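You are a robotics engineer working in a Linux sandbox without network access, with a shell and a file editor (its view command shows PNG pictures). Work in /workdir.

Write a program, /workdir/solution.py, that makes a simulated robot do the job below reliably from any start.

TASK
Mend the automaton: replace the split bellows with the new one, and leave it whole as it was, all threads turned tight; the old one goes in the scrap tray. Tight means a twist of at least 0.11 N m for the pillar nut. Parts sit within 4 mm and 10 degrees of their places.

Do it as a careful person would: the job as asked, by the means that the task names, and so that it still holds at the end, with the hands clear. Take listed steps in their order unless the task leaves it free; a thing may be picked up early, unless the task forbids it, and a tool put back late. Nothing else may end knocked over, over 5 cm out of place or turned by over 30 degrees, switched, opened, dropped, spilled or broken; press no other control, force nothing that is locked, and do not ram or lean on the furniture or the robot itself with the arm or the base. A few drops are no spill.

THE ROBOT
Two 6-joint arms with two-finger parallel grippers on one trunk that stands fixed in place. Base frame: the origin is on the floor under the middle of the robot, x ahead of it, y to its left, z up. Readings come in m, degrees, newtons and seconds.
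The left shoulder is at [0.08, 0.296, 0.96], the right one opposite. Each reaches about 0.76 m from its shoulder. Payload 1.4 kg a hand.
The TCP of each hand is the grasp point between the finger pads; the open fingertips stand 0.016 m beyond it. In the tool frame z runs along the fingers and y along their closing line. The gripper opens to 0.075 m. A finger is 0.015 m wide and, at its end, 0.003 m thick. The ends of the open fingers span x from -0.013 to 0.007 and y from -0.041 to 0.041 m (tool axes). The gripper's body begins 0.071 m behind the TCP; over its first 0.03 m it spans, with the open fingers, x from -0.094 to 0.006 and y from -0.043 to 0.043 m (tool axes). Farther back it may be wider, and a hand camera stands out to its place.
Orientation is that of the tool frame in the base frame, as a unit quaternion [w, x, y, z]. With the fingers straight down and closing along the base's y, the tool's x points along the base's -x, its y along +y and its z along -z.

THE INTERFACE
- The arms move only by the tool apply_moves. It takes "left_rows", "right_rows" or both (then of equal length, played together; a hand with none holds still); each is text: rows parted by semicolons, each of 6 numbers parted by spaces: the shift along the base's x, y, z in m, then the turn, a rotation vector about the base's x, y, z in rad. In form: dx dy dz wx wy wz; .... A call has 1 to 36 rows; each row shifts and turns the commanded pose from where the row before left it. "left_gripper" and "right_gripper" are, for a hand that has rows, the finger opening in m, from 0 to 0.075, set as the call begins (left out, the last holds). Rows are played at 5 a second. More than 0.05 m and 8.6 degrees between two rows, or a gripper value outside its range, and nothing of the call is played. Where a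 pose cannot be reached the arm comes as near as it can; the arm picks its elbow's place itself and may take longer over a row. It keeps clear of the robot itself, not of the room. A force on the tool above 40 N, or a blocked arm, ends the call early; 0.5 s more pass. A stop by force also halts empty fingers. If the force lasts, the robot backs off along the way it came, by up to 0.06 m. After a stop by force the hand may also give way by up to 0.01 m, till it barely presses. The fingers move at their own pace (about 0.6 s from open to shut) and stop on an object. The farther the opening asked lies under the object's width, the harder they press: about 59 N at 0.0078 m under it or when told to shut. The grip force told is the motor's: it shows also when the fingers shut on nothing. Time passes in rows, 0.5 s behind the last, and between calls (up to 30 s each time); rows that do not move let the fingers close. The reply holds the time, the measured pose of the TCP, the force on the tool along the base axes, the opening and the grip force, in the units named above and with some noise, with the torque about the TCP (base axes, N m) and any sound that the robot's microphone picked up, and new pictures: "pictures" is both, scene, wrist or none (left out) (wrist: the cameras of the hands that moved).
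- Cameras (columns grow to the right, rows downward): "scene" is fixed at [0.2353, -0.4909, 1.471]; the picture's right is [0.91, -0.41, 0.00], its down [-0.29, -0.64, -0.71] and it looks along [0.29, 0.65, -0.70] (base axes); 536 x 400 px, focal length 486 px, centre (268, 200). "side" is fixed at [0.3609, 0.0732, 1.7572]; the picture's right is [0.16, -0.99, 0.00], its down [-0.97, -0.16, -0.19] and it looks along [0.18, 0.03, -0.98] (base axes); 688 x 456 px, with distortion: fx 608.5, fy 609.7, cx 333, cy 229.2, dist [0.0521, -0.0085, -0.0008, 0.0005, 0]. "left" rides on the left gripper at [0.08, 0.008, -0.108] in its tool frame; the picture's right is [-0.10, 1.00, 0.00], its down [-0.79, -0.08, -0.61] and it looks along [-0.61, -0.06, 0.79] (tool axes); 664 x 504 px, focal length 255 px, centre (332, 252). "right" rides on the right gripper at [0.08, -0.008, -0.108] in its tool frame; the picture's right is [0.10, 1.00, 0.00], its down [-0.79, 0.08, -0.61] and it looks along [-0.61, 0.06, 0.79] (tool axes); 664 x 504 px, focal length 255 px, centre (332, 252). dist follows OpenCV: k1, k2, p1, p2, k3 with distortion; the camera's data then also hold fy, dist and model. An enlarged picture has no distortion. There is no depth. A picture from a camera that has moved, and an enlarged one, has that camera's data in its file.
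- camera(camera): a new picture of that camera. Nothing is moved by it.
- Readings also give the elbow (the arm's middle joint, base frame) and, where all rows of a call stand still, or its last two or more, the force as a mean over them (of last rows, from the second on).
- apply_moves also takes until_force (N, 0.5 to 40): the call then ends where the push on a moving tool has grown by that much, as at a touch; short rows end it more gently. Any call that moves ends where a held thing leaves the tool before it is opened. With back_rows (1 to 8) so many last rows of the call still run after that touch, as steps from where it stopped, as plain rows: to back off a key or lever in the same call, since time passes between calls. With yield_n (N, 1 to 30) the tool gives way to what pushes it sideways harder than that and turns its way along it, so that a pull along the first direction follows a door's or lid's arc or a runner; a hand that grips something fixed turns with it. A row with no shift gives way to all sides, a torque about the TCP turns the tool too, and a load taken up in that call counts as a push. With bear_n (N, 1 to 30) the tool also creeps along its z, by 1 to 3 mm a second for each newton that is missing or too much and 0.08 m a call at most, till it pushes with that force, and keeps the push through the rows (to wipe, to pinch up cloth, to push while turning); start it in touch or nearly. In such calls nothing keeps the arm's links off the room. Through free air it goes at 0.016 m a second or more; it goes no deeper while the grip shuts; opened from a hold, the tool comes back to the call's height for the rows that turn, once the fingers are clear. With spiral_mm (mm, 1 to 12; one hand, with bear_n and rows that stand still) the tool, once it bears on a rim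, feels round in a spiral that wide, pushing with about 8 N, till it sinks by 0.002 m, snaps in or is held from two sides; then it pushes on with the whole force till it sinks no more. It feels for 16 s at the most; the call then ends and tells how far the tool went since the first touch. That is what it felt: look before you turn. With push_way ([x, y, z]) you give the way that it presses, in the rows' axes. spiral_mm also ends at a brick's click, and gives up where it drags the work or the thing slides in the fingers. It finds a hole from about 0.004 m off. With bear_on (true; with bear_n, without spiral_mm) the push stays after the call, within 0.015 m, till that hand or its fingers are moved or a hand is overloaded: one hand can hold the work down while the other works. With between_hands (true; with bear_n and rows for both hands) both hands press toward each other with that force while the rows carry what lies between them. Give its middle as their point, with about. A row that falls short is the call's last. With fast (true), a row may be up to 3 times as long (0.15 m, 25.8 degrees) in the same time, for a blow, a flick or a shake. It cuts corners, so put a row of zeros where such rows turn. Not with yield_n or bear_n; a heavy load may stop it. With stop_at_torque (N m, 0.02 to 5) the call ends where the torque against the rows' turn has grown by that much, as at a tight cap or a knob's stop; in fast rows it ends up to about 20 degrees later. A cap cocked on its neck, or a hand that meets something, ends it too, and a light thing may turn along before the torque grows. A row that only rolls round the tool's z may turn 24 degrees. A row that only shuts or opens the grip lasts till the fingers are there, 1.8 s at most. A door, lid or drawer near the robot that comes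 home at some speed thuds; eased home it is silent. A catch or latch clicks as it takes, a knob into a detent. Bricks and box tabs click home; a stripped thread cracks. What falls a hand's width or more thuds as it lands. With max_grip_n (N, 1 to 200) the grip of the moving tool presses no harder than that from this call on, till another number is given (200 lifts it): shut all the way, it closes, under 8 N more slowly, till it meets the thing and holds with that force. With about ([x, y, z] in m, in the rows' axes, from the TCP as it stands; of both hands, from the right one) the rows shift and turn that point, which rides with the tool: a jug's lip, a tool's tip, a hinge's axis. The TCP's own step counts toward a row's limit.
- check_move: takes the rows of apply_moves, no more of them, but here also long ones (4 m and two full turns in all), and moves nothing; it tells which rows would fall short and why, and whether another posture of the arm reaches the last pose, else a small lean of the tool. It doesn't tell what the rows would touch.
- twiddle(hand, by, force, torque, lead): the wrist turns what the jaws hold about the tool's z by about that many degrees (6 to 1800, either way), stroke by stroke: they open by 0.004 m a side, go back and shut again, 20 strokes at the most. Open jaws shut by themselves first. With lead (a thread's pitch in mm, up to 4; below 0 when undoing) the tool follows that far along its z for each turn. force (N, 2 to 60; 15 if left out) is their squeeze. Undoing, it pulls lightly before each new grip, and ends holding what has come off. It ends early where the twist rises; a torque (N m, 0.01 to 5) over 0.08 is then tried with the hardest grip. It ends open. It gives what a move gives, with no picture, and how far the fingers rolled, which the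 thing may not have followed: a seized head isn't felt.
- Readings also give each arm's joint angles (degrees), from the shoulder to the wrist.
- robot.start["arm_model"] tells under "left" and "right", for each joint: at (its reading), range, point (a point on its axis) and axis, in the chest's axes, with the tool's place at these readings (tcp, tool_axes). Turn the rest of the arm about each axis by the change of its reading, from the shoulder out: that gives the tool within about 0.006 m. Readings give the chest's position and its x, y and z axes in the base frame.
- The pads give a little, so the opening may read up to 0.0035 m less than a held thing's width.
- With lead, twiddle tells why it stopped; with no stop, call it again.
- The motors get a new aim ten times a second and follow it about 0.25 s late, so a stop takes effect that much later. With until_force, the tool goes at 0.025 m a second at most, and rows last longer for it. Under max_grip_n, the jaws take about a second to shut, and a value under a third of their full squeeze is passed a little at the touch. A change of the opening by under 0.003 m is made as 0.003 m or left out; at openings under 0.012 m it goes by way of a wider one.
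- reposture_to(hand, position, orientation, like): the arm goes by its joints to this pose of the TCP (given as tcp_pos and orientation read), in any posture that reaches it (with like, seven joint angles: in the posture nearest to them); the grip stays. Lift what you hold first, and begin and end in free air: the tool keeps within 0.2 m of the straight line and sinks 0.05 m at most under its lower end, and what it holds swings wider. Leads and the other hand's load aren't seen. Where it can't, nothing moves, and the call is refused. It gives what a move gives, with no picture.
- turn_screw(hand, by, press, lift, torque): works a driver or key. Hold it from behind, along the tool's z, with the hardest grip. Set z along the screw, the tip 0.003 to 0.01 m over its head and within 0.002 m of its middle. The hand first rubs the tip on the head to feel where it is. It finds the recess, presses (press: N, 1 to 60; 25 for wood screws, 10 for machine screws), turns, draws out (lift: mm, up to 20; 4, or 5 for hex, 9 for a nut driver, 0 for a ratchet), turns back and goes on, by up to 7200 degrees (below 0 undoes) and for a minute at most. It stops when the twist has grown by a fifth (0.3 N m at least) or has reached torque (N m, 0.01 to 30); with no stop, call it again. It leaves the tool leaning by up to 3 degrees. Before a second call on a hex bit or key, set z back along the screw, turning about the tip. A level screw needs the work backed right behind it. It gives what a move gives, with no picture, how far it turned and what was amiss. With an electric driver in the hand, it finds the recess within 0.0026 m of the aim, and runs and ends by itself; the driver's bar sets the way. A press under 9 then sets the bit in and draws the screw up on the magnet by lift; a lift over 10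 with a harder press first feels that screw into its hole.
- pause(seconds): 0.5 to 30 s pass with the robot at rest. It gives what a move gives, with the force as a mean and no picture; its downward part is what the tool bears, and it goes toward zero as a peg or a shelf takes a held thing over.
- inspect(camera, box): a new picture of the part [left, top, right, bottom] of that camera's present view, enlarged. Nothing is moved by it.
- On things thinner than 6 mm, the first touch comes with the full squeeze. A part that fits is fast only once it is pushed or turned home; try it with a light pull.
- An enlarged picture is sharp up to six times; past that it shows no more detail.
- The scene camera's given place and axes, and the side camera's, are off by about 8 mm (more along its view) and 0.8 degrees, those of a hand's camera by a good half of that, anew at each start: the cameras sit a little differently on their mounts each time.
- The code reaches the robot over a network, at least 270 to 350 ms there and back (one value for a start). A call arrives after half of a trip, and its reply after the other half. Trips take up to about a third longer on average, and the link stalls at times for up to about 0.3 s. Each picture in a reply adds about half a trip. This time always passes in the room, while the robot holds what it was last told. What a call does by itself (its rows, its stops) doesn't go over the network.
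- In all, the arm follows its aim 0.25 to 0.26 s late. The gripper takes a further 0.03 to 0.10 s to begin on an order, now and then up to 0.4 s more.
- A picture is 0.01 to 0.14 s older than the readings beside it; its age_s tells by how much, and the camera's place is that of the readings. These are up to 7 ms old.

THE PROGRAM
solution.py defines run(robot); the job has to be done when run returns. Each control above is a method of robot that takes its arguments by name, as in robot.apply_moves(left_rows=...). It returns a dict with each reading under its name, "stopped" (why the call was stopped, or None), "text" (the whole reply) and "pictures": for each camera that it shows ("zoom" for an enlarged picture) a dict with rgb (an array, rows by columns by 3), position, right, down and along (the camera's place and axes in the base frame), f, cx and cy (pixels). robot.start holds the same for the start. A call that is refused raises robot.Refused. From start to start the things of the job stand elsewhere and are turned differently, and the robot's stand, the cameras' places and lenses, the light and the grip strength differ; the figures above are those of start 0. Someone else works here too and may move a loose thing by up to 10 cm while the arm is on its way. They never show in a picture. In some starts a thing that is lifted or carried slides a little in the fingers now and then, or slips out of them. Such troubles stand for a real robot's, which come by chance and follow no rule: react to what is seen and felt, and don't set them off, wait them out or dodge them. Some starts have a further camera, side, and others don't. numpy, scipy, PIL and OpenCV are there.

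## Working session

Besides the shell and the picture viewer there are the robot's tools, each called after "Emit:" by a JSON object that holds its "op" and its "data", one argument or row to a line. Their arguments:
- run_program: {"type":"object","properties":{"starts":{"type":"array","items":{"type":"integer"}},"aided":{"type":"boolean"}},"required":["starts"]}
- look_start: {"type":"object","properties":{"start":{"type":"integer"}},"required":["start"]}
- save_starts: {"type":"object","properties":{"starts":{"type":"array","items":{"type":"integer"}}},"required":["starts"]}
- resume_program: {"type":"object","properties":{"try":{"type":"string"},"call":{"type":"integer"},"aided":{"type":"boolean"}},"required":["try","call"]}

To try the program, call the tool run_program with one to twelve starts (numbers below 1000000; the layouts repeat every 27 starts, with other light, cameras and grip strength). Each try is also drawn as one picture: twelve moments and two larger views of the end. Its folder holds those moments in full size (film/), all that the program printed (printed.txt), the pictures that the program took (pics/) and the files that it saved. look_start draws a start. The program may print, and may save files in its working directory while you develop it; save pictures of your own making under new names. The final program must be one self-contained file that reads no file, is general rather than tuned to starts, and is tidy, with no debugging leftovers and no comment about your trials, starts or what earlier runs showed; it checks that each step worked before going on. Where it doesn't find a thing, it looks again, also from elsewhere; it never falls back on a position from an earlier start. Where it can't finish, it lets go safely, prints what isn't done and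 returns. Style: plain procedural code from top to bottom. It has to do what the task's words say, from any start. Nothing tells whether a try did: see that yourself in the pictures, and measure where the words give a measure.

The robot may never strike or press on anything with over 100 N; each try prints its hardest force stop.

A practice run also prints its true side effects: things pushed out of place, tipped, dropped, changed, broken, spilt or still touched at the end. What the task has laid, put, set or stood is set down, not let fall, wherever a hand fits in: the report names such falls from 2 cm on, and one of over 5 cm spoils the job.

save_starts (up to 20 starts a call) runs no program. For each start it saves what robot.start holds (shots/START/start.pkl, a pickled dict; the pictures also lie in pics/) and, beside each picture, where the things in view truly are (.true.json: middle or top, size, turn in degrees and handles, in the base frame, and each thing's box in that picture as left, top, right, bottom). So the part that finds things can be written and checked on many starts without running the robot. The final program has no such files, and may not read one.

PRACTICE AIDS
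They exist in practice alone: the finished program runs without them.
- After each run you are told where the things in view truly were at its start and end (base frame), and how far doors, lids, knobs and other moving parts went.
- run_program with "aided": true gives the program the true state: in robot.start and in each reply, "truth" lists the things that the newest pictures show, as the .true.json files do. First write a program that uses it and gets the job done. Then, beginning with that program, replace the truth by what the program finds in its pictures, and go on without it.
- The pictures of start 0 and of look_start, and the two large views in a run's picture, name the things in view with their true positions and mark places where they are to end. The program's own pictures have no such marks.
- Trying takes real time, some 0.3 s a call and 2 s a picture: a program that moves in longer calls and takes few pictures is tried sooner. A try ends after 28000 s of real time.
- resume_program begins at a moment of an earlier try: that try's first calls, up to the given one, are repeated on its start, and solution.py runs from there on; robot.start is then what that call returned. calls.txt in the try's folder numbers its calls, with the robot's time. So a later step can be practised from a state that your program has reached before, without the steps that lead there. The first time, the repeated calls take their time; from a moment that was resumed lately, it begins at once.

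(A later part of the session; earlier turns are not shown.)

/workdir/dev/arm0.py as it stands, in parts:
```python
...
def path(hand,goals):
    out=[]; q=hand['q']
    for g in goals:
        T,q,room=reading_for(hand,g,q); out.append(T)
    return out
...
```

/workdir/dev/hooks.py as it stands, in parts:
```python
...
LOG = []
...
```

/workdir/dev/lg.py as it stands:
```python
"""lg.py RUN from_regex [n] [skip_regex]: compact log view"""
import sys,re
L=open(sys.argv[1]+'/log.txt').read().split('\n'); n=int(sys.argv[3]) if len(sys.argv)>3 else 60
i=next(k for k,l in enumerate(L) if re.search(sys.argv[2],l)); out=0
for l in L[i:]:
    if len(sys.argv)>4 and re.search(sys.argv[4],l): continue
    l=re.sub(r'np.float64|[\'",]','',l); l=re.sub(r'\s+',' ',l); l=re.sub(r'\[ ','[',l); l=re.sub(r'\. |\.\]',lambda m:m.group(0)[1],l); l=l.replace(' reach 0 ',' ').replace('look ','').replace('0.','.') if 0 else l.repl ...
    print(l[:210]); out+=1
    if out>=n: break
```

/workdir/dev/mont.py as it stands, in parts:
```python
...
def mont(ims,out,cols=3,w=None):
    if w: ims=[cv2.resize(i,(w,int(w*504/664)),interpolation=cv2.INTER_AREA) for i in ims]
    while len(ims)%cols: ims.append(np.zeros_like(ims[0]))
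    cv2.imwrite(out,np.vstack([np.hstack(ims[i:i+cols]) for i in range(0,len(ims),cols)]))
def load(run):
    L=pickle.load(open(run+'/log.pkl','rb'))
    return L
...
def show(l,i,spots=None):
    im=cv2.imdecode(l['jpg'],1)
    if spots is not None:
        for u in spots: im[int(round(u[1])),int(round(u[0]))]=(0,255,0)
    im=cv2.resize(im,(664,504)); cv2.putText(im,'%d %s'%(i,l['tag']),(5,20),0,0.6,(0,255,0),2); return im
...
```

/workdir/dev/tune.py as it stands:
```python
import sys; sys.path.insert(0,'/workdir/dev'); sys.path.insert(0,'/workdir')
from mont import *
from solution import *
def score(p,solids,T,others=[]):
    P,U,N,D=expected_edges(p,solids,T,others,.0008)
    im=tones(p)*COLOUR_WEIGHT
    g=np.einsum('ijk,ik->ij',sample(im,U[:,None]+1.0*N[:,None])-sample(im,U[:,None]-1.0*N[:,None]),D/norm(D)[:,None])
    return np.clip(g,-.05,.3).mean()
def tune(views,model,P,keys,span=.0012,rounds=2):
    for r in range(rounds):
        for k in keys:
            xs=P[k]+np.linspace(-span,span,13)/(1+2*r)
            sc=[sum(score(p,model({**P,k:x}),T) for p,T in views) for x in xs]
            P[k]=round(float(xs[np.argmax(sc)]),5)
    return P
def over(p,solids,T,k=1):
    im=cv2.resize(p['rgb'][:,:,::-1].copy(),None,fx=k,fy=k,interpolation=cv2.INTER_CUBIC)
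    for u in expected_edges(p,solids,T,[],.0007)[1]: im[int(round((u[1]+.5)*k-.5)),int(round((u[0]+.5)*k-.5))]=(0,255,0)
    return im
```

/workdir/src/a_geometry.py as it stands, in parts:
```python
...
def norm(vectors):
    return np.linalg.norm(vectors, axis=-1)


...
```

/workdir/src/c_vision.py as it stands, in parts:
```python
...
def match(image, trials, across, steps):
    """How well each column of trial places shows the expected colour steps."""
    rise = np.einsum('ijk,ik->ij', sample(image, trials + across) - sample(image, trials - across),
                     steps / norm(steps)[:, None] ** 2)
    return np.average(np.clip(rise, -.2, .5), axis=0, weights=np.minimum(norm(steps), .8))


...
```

```bash
cd /workdir && cat > dev/drops.py <<'EOF'
"""drops.py RUNPREFIX: what became of each fake drop"""
import sys,glob,re,pickle,numpy as np
TRUE = {'left nut': 'pillar nut', 'right nut': 'pillar nut', 'plate': 'top plate', 'old bellows': 'split bellows', 'new bellows': 'new bellows'}
for d in sorted(glob.glob('/workdir/runs/%s_*'%sys.argv[1]),key=lambda d:int(d.split('start')[-1])):
    L=open(d+'/log.txt').read().split('\n'); LOG=pickle.load(open(d+'/log.pkl','rb')); print(d.split('/')[-1])
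    idx=[i for i,l in enumerate(L) if l.startswith('FAKE DROP')]+[len(L)]
    for a,b in zip(idx,idx[1:]):
        m=re.match(r'FAKE DROP (.*) (\d) \[(.*)\]',L[a]); name=m[1]; at=np.array(m[3].split(),float)
        k=next((int(re.match(r' *#(\d+)',l)[1]) for l in L[a:] if re.match(r' *#\d+',l)),None)
        before=[t for e in LOG[:k] for t in (e['truth'] or []) if 'centre' in t]
        other=[e for e in LOG[k]['things'].items() if 'nut' in e[0] and e[0]!=name]; land='?'
        for e in LOG[k:k+30]:
            T={t['name']:t for t in (e['truth'] or []) if 'centre' in t}; B=e['things']['bed'][0][:3,3]
            c=[t for t in (e['truth'] or []) if 'centre' in t and t['name']==TRUE[name]]
            if 'nut' in name: c=[t for t in c if np.linalg.norm(np.array(t['centre'][:2])-other[0][1][0][:2,3])>.015]
            if c:
                land='%s tilt %d'%(((np.array(c[0]['centre'])-np.r_[B[:2],.74])*1000).round().astype(int),c[0]['tilt'])
                if name=='plate': land+=' finch '+str([(((np.array(t['centre'])-np.r_[B[:2],.74])*1000).round().astype(int).tolist(),t['tilt']) for e in LOG[k:k+30] for t in e['truth'] if t['name']=='clockwork finch' and 'centre' in t][:1])
                break
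        ev=[]
        for l in L[a+1:b]:
            if l.startswith('CHECKPOINT'): break
            w='F%s'%{'0':'u','0.71':'l','1':'r'}.get(re.findall(r'\[([^\]]*)\]',l)[-1].split()[0].rstrip('.').lstrip('-'),'?')+('D' if '-1' in l.split('[')[-1] else '') if l.startswith('FOUND') else 'T' if l.startswith('TURN') else 'LOST' if l.startswith('LOST') else '!'+' '.join(l.split()[-3:]) if l.startswith('MISHAP') and 'slipped' not in l else None
            if w and (not ev or ev[-1]!=w or w=='T'): ev.append(w)
        print('  #%d %s k%s from %s -> %s: %s'%(k,name,m[2],at[:3].astype(int),land,' '.join(ev)))
EOF
python3 dev/drops.py 019
```

```text
019_start28
  #38 left nut k1 from [ -2  62 100] -> [-3 68 76] tilt 0: !can't be turned LOST
  #143 right nut k0 from [ -1 -64 102] -> [-17  68  76] tilt 0: !can't be turned
  #208 right nut k4 from [-13 -86  92] -> [-18  66  76] tilt 0: LOST
  #375 plate k5 from [-36   1  93] -> [-87  12  49] tilt 22 finch [([-93, 16, 79], 29)]: LOST
  #519 new bellows k1 from [150 -70  61] -> [138  -3  25] tilt 0: LOST
019_start30
  #50 left nut k2 from [  2  61 101] -> [-128    0   52] tilt 116: FuD T Fr T Fu
  #101 left nut k3 from [ 0 69 93] -> [ 29 195  12] tilt 90: Fr T FuD !on its way FuD !on its way FuD T !on its way LOST
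  #173 right nut k4 from [  3 -86  96] -> ?: Fr !the right nut LOST
  #304 plate k4 from [-30 -28 100] -> [-92 -31   9] tilt 169 finch [([-65, -58, -729], 119)]: Fu
  #364 old bellows k5 from [ -27 -138   91] -> [ -56 -142   25] tilt 0: Fu
  #412 new bellows k0 from [139 162  38] -> [136 157  25] tilt 0: Fu
019_start31
019_start33
  #38 left nut k3 from [-6 76 96] -> [  1 175   7] tilt 180: FuD T Fr T Fu
  #90 left nut k5 from [-11  98  91] -> [-131  -16   54] tilt 105: FuD T Fr T Fu
  #130 left nut k2 from [-5 66 99] -> [12 94 10] tilt 45: Fl T Fu
  #178 right nut k3 from [ -2 -72 101] -> [   3 -114    7] tilt 0: Fu
  #202 right nut k5 from [ -7 -93  95] -> [  13 -205    7] tilt 180: FuD T Fu
  #228 right nut k3 from [ -6 -72  99] -> [   3 -201    7] tilt 0: Fu
  #251 plate k5 from [-45   4 102] -> [-82   1  19] tilt 28 finch [([-834, 304, -730], 85)]: LOST
  #320 old bellows k4 from [  10 -100  100] -> [ -47 -218   22] tilt 90: Fr Fu
  #344 new bellows k0 from [ 46 206  34] -> [ 39 194  25] tilt 0: Fu
019_start35
  #38 left nut k4 from [-29  64 101] -> [-99  78  10] tilt 45: Fl T Fu
  #76 left nut k0 from [ -2  62 100] -> [ 5 67 76] tilt 0: !can't be turned
  #128 left nut k3 from [-17  66 122] -> [-19  73  71] tilt 0: !can't be turned FuD !on its way FuD T Fr T LOST
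  #295 new bellows k2 from [ 80 140  87] -> [ 52 128  17] tilt 90: LOST
019_start37
  #38 left nut k4 from [-5 84 94] -> [-18 272  10] tilt 45: Fr T Fl !on its way Fl !on its way Fl !on its way Fl !on its way Fl !on its way Fl !on its way Fl !on its way Fl !on its way LOST
  #256 plate k3 from [-15  -2  99] -> [-47   2  48] tilt 59 finch [([-528, 228, -729], 118)]: !where it was LOST
  #366 old bellows k3 from [  3 -66  93] -> [-169 -319   17] tilt 90: Fr Fu
  #426 new bellows k3 from [96 96 90] -> [105 118  17] tilt 90: Fr T Fr T Fu
019_start38
019_start40
  #38 left nut k2 from [ -2  63 100] -> [-3 65 76] tilt 0: !can't be turned
  #64 left nut k4 from [ -7  83 106] -> [-130  -14   50] tilt 105: FuD T Fr T Fu
  #117 left nut k3 from [-14  70  91] -> [-16  70  74] tilt 45: !can't be turned LOST
  #302 right nut k4 from [-30 -67  88] -> [-78  72  13] tilt 70: Fu
  #326 right nut k3 from [-20 -69  91] -> [-78  72  13] tilt 70: !can't be turned FuD !on its way FuD T Fr T Fu
  #426 right nut k5 from [-38 -85  88] -> [-78  72  13] tilt 70: Fr T !on its way LOST
019_start42
  #38 left nut k1 from [ -1  61 100] -> [-83  51   7] tilt 180: FuD T Fr T Fu
  #125 left nut k4 from [-32  60 107] -> [-114   47   12] tilt 90: Fr T Fu
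  #151 left nut k3 from [-18  61 108] -> [-44  65  31] tilt 180: LOST
  #305 right nut k1 from [ -3 -60  97] -> ?: FuD T Fr T Fu
  #398 right nut k4 from [-14 -83  96] -> [-45  65  31] tilt 180: FuD !the right nut FuD T Fr T Fu
  #480 right nut k4 from [-14 -83  95] -> [-45  65  31] tilt 180: Fr !where it was Fr T Fu
  #560 plate k2 from [ 0  1 95] -> [-1  7 69] tilt 0 finch [([-1, 19, 97], 0)]: !where it was Fu
  #592 old bellows k0 from [  0 -36  53] -> [ -1 -30  53] tilt 15: LOST
  #793 new bellows k1 from [ 58 200  57] -> [ 20 213  17] tilt 90: Fu Fr T Fr T Fu !where it was !the new bellows LOST
019_start44
  #38 left nut k2 from [ -1  62 100] -> [-126   -4   50] tilt 106: FuD T Fr T Fu
  #91 left nut k0 from [-2 61 98] -> [17 38 71] tilt 180: LOST
  #344 right nut k2 from [ -2 -61 102] -> [17 38 71] tilt 180: Fr T Fu
  #399 right nut k3 from [ -7 -69 102] -> [17 38 71] tilt 180: FuD T LOST
  #510 plate k2 from [-3  0 98] -> [ 0  4 87] tilt 0 finch [([1, 17, 115], 0)]: 
  #535 old bellows k1 from [ -1 -39  71] -> [  2 -30  53] tilt 12: Fu
  #555 new bellows k4 from [107  14  92] -> [132 -59  17] tilt 90: Fr !the new bellows Fr !the new bellows Fu Fr !the new bellows Fu Fr !the new bellows Fu Fr !the new bellows Fu Fr !the new bellows Fu Fr !the new bellows Fu Fr !the new bellows LOST
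019_start45
  #38 left nut k4 from [-19  79  91] -> [-31  91   9] tilt 18: Fu !the left nut Fr !the left nut LOST
  #340 right nut k5 from [-43 -65  84] -> [-12  96  12] tilt 90: FuD T Fr T Fu
  #392 right nut k3 from [ -8 -73  96] -> [-12  96  12] tilt 90: Fl T Fu
  #430 right nut k2 from [ -2 -64  96] -> [-12  96  12] tilt 90: Fr T Fu
  #467 plate k3 from [-15   5 100] -> [-83   4   9] tilt 169 finch [([-1232, 697, -730], 85)]: Fu
  #525 old bellows k3 from [ -5 -72  90] -> [  81 -195   17] tilt 90: Fr Fu !the old bellows Fr Fu !the old bellows Fr Fu !the old bellows Fr Fu !the old bellows Fr Fu !the old bellows Fr Fu !the old bellows Fr Fu !the old bellows LOST
  #614 new bellows k1 from [ 24 132  60] -> [ 14 123  25] tilt 0: Fu
019_start46
  #38 left nut k5 from [-22  88  90] -> [-13 160   7] tilt 0: Fu
  #50 left nut k0 from [ 1 63 96] -> [175 105  10] tilt 45: Fl !the left nut Fl !the left nut Fl !the left nut Fl !the left nut Fl !the left nut Fl !the left nut Fl !the left nut Fl !the left nut LOST
  #309 right nut k3 from [-15 -58  99] -> [175 105  10] tilt 45: Fr T Fr T Fu
  #377 right nut k3 from [ -5 -72 100] -> [175 105  10] tilt 45: Fl T Fu
  #415 right nut k4 from [-12 -85  97] -> [175 105  10] tilt 45: FuD T Fr T Fu
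  #466 plate k4 from [-31   6 101] -> [-75  14  19] tilt 30 finch [([-90, 25, 43], 35)]: LOST
  #665 new bellows k4 from [ 77 152  94] -> [-58 113  17] tilt 90: Fr !the new bellows LOST
```

```bash
cd /workdir && for s in 30 35 37 40; do echo "-- $s"; grep "^STOP" runs/019_start$s/log.txt | grep -v "torque grew" | sed 's/; the commanded pose is now the measured one//' | cut -c1-230 | awk '!seen[substr($0,1,60)]++' | head -4; n=$(grep -n "stopped on its way" runs/019_start$s/log.txt | head -1 | cut -d: -f1); sed -n "$((n-5)),$((n-2))p" runs/019_start$s/log.txt | sed 's/np.float64//g; s/  */ /g' | cut -c1-170; done
```

```text
-- 30
STOP None ["left hand out of reach, approached as far as the arm can: row 1 (row 1: the arm would meet the robot's body; short by 0.006 m and 1.0 degrees)"]
HOLD left nut yaw -26 tilt 40 ease 1
 go height 0.035
 #135 look l bed q 0.95 reach 0.012 [-0.1 -0.9 0.5 0.3 0.2 -0.1]
 #136 look l left nut q 0.99 reach 0.012 [ 5.3 -0.8 -2.1 -1.1 -1.4 5. ]
-- 35
STOP stopped in row 10 (left hand): the held thing left the tool []
STOP stopped in row 9 (left hand): the held thing left the tool []
STOP None ["left hand out of reach, approached as far as the arm can: row 2 (row 2: the arm would meet the robot's body; short by 0.01 m and 1.0 degrees)"]
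HOLD left nut yaw -46 tilt 40 ease 1
 go height 0.035
 #163 look l bed q 0.97 reach 0.012 [ 3.9 -0.9 -1.8 0.7 -0.4 -1.3]
 #164 look l left nut q 1.00 reach 0.012 [ 6.6 -1.9 -4.4 -1.2 0. 1.5]
-- 37
STOP None ["left hand out of reach, approached as far as the arm can: row 1 (row 1: the arm would meet the robot's body; short by 0.004 m and 1.0 degrees)"]
STOP stopped in row 9 (left hand): the held thing left the tool []
STOP stopped in row 10 (left hand): the held thing left the tool []
 go height 0.035
 #74 look l bed q 0.94 reach 0.012 [ 0.4 0.5 1.5 -0. 0.1 -0.1]
 #75 look l left nut q 0.07 reach 0.012 [ 1.5 -2.8 -0.3 0.1 -0. 2.2]
 #76 look l left nut q 1.00 reach 0.025 [ 6.4 -17.5 -0.6 0. -1.4 -5.5]
-- 40
STOP stopped in row 9 (left hand): the held thing left the tool []
STOP stopped in row 8 (left hand): the held thing left the tool []
STOP None ["left hand out of reach, approached as far as the arm can: row 2 (row 2: the arm would meet the robot's body; short by 0.011 m and 0.0 degrees)"]
STOP None ["right hand out of reach, approached as far as the arm can: row 2 (row 2: the arm would meet the robot's body; short by 0.005 m and 0.0 degrees)"]
HOLD right nut yaw -45 tilt 40 ease 1
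 go height 0.035
 #379 look l bed q 0.89 reach 0.012 [1.8 0.6 1.5 0.2 0. 0.8]
 #380 look l right nut q 0.99 reach 0.012 [ 6.4 -7.8 -3.7 -1.3 -0.9 0.9]
```

```bash
cd /workdir && grep -c "held thing left" runs/019_*/log.txt | tr '\n' ' '; echo; python3 dev/lg.py runs/019_start28 "FAKE DROP" 34 "go height|TR "; python3 - <<'EOF'
import sys; sys.path.insert(0,'/workdir/dev')
from refit import *
ims=[]
for s,k in ((28,38),(35,76),(35,128),(40,38),(40,117),(44,91),(42,151),(30,173),(42,592),(44,535),(42,560),(44,510)):
    L=load('runs/019_start%d'%s); l=L[k]; im=show(dict(l,tag='s%d'%s),k); ims.append(im)
mont(ims,'dev/out.png',4,440)
EOF
```

```text
runs/019_start28/log.txt:11 runs/019_start30/log.txt:0 runs/019_start31/log.txt:0 runs/019_start33/log.txt:0 runs/019_start35/log.txt:3 runs/019_start37/log.txt:8 runs/019_start38/log.txt:0 runs/019_start40/log.txt:3 runs/019_start42/log.txt:1 runs/019_start44/log.txt:0 runs/019_start45/log.txt:1 runs/019_start46/log.txt:1 
FAKE DROP left nut 1 [-2 62 100 0 0 -0]
MISHAP the left nut has slipped out of the fingers
===== drop left nut 268.2
 #38 l bed q 0.83 reach 0.012 [0.3 -1.3 -1.1 0.1 -0.2 -0.6]
 #39 l bed q 0.91 reach 0.005 [0.2 0.2 0 -0.1 0 -0.6]
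 #40 l left nut q 1.00 reach 0.005 [-1 -0.8 1.1 -0.8 0.5 -0.6]
PLAN [49 15 -76 34]
 #41 l bed q 0.96 reach 0.012 [0.5 -0.5 0.2 0.1 0 -0.7]
 #42 l bed q 0.97 reach 0.005 [0 -0 -0.2 0 -0.2 -0.9]
 #43 l bed q 0.97 reach 0.005 [0.8 -0.2 -0.1 -0 0.2 -0.6]
 #44 l bed q 0.96 reach 0.012 [1.5 0.8 -0.5 0 0 -0.4]
 #45 l bed q 0.94 reach 0.005 [-0.7 0.2 -0.2 0.2 0.1 -0.6]
 #46 l bed q 0.94 reach 0.005 [-0.4 -1.5 0.2 0.1 -0 -0.4]
 round t 308.5 pinch [-0.3 62.2 80.1] yaw -0 lag [1.2 2.4 -0.4] F [-0.3 1.4 -0.1] Tz -0.01 gap 0.0322 thing [-0 62 69.3 -0 0 -0 ] 
 #47 l bed q 0.97 reach 0.005 [0.8 0.2 -0.1 0 -0.1 -0.6]
 #48 l bed q 0.97 reach 0.005 [0.7 1.5 -0.3 -0.3 0.2 -0.2]
 #49 l bed q 0.95 reach 0.005 [0.5 0.4 0.1 0.2 0 -0.1]
 #50 l left nut q 0.96 reach 0.003 [-0.2 0 0.1 -0.2 0 0.1]
 rise 5.12 (thought 5.00)
STOP stopped in row 10 (left hand): the held thing left the tool; the commanded pose is now the measured one []
MISHAP the left nut cant be turned
===== drop left nut 324.2
 #51 l bed q 0.97 reach 0.012 [0.7 -1.3 0.1 0 0.4 -0.3]
 #52 l bed q 0.96 reach 0.005 [0.5 -0.1 0 0 0.4 -0.3]
 #53 l left nut q 0.99 reach 0.005 [-0.7 -0.3 0.6 -0.4 1 -0.9]
PLAN [49 15 -76 34]
 #54 l bed q 0.96 reach 0.012 [1.1 1 0.2 -0 -0.1 -0.3]
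 #55 l bed q 0.96 reach 0.005 [-0.3 0.4 0.3 -0.1 -0.1 -0.3]
 #56 l bed q 0.98 reach 0.005 [-0.8 -1.4 -0.5 -0.1 -0.1 -0.6]
 #57 l bed q 0.96 reach 0.012 [0 -0.1 0.6 0 -0.2 -0.5]
 #58 l bed q 0.95 reach 0.005 [0.2 -0.4 -0.3 0.1 -0.1 -0.5]
 #59 l bed q 0.94 reach 0.005 [-0 0.3 0.1 0 0 -0.3]
 round t 364.4 pinch [0.1 62.6 81.2] yaw -0 lag [3.9 -0.5 -0.3] F [-4.1 2.0 -0.6] Tz -0.04 gap 0.032 thing [-0 62 69.3 -0 0 -0 ] 
 #60 l bed q 0.97 reach 0.005 [1.1 0.9 -0.4 0.1 0 -0.2]
```

View /workdir/dev/out.png

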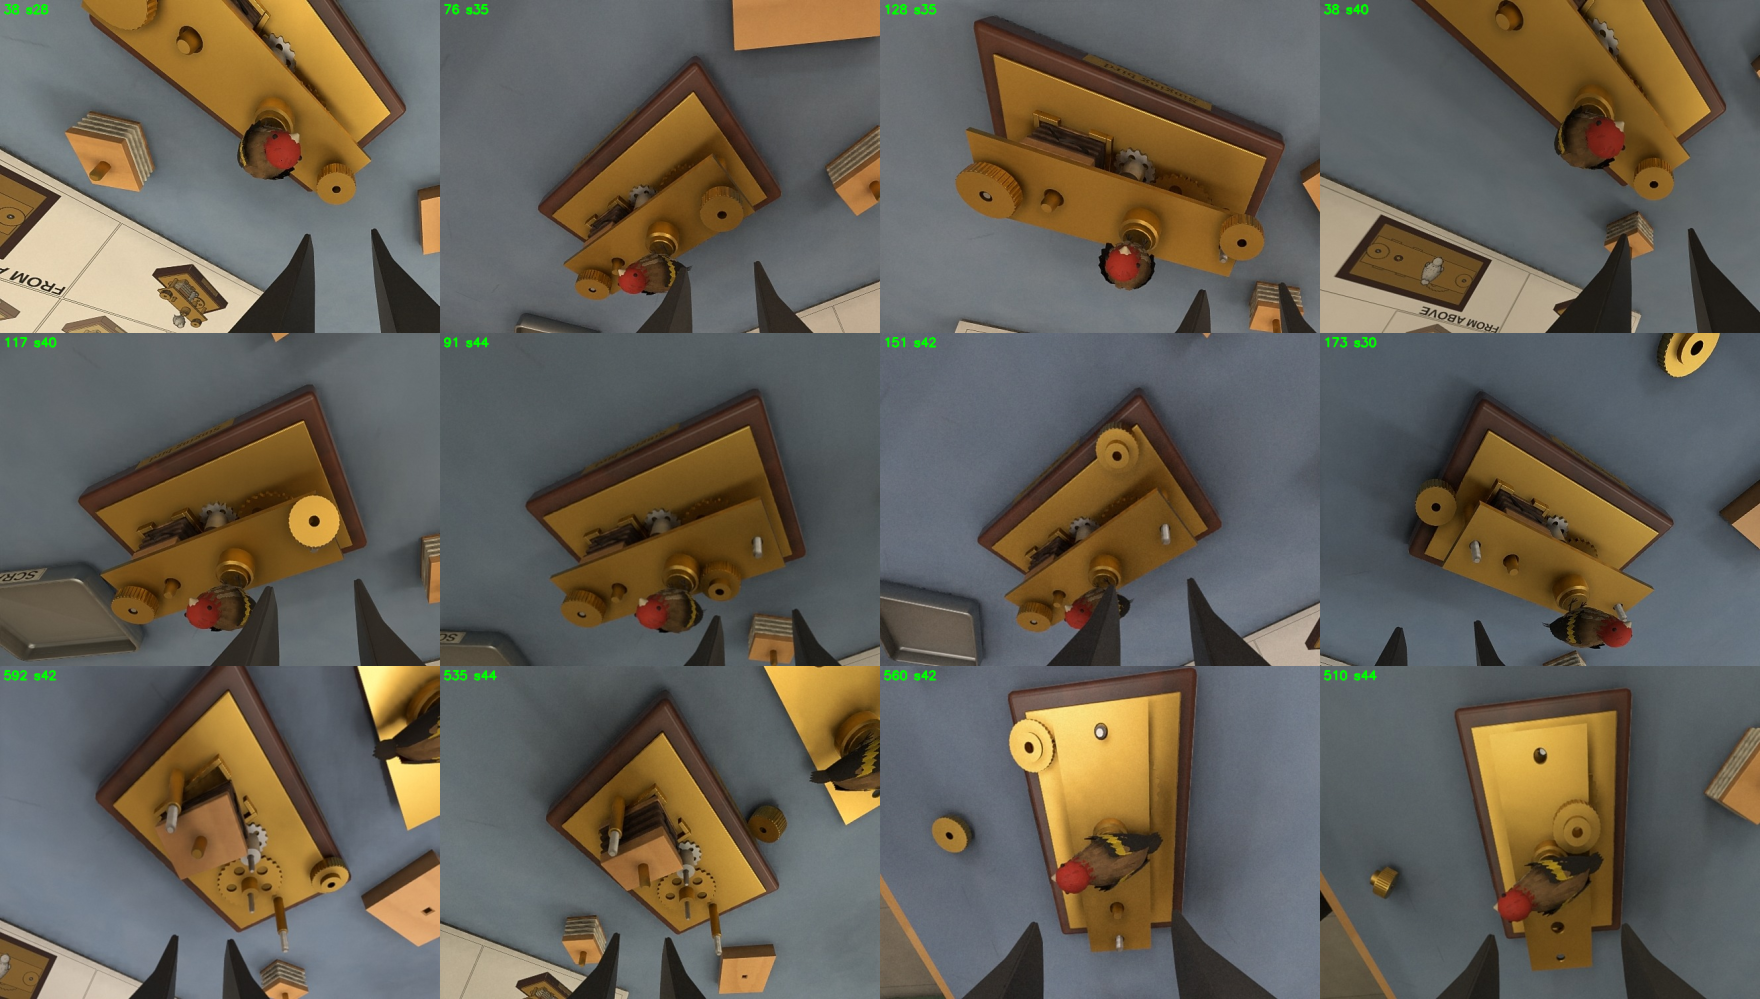

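```bash
cd /workdir && wc -l src/*.py && ls dev runs
```

```text
  178 src/a_geometry.py
  166 src/b_models.py
  223 src/c_vision.py
  162 src/d_arm.py
  189 src/e_sight.py
  482 src/f_moves.py
  238 src/g_job.py
 1638 total
dev:
arm0.py
base0.py
drops.py
e1.py
e10.py
e11.py
e2.py
e3.py
e4.py
e5.py
e6.py
e7.py
e8.py
e9.py
geo0.py
hooks.py
kin.py
lg.py
lib4.py
lib6.py
m_scene0.png
m_scene1.png
m_side0.png
m_side1.png
mk.py
mk.sh
mont.py
out.png
q.py
refit.py
sm.py
src_014
src_015
src_017
t_bore.py
t_col.py
t_comb.py
t_find.py
t_gate.py
t_plan.py
t_plate.py
t_side.py
t_spot.py
t_tray.py
t_un.py
t_up.py
tune.py
undef.py
vis0.py

runs:
002_start0
003_start8
004_start0
004_start8
005_start0
006_start0
007_start0
008_start0
008_start3
008_start8
008_start9
009_start0
009_start3
009_start8
009_start9
010_start0
011_start0
012_start0
013_start0
013_start3
013_start9
014_start0
014_start1
014_start5
014_start9
015_start0
015_start12
015_start16
015_start2
015_start3
015_start5
015_start7
015_start9
016_start0
017_start0
017_start12
017_start14
017_start16
017_start2
017_start5
017_start7
017_start9
018_start16
019_start28
019_start30
019_start31
019_start33
019_start35
019_start37
019_start38
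019_start40
019_start42
019_start44
019_start45
019_start46
```

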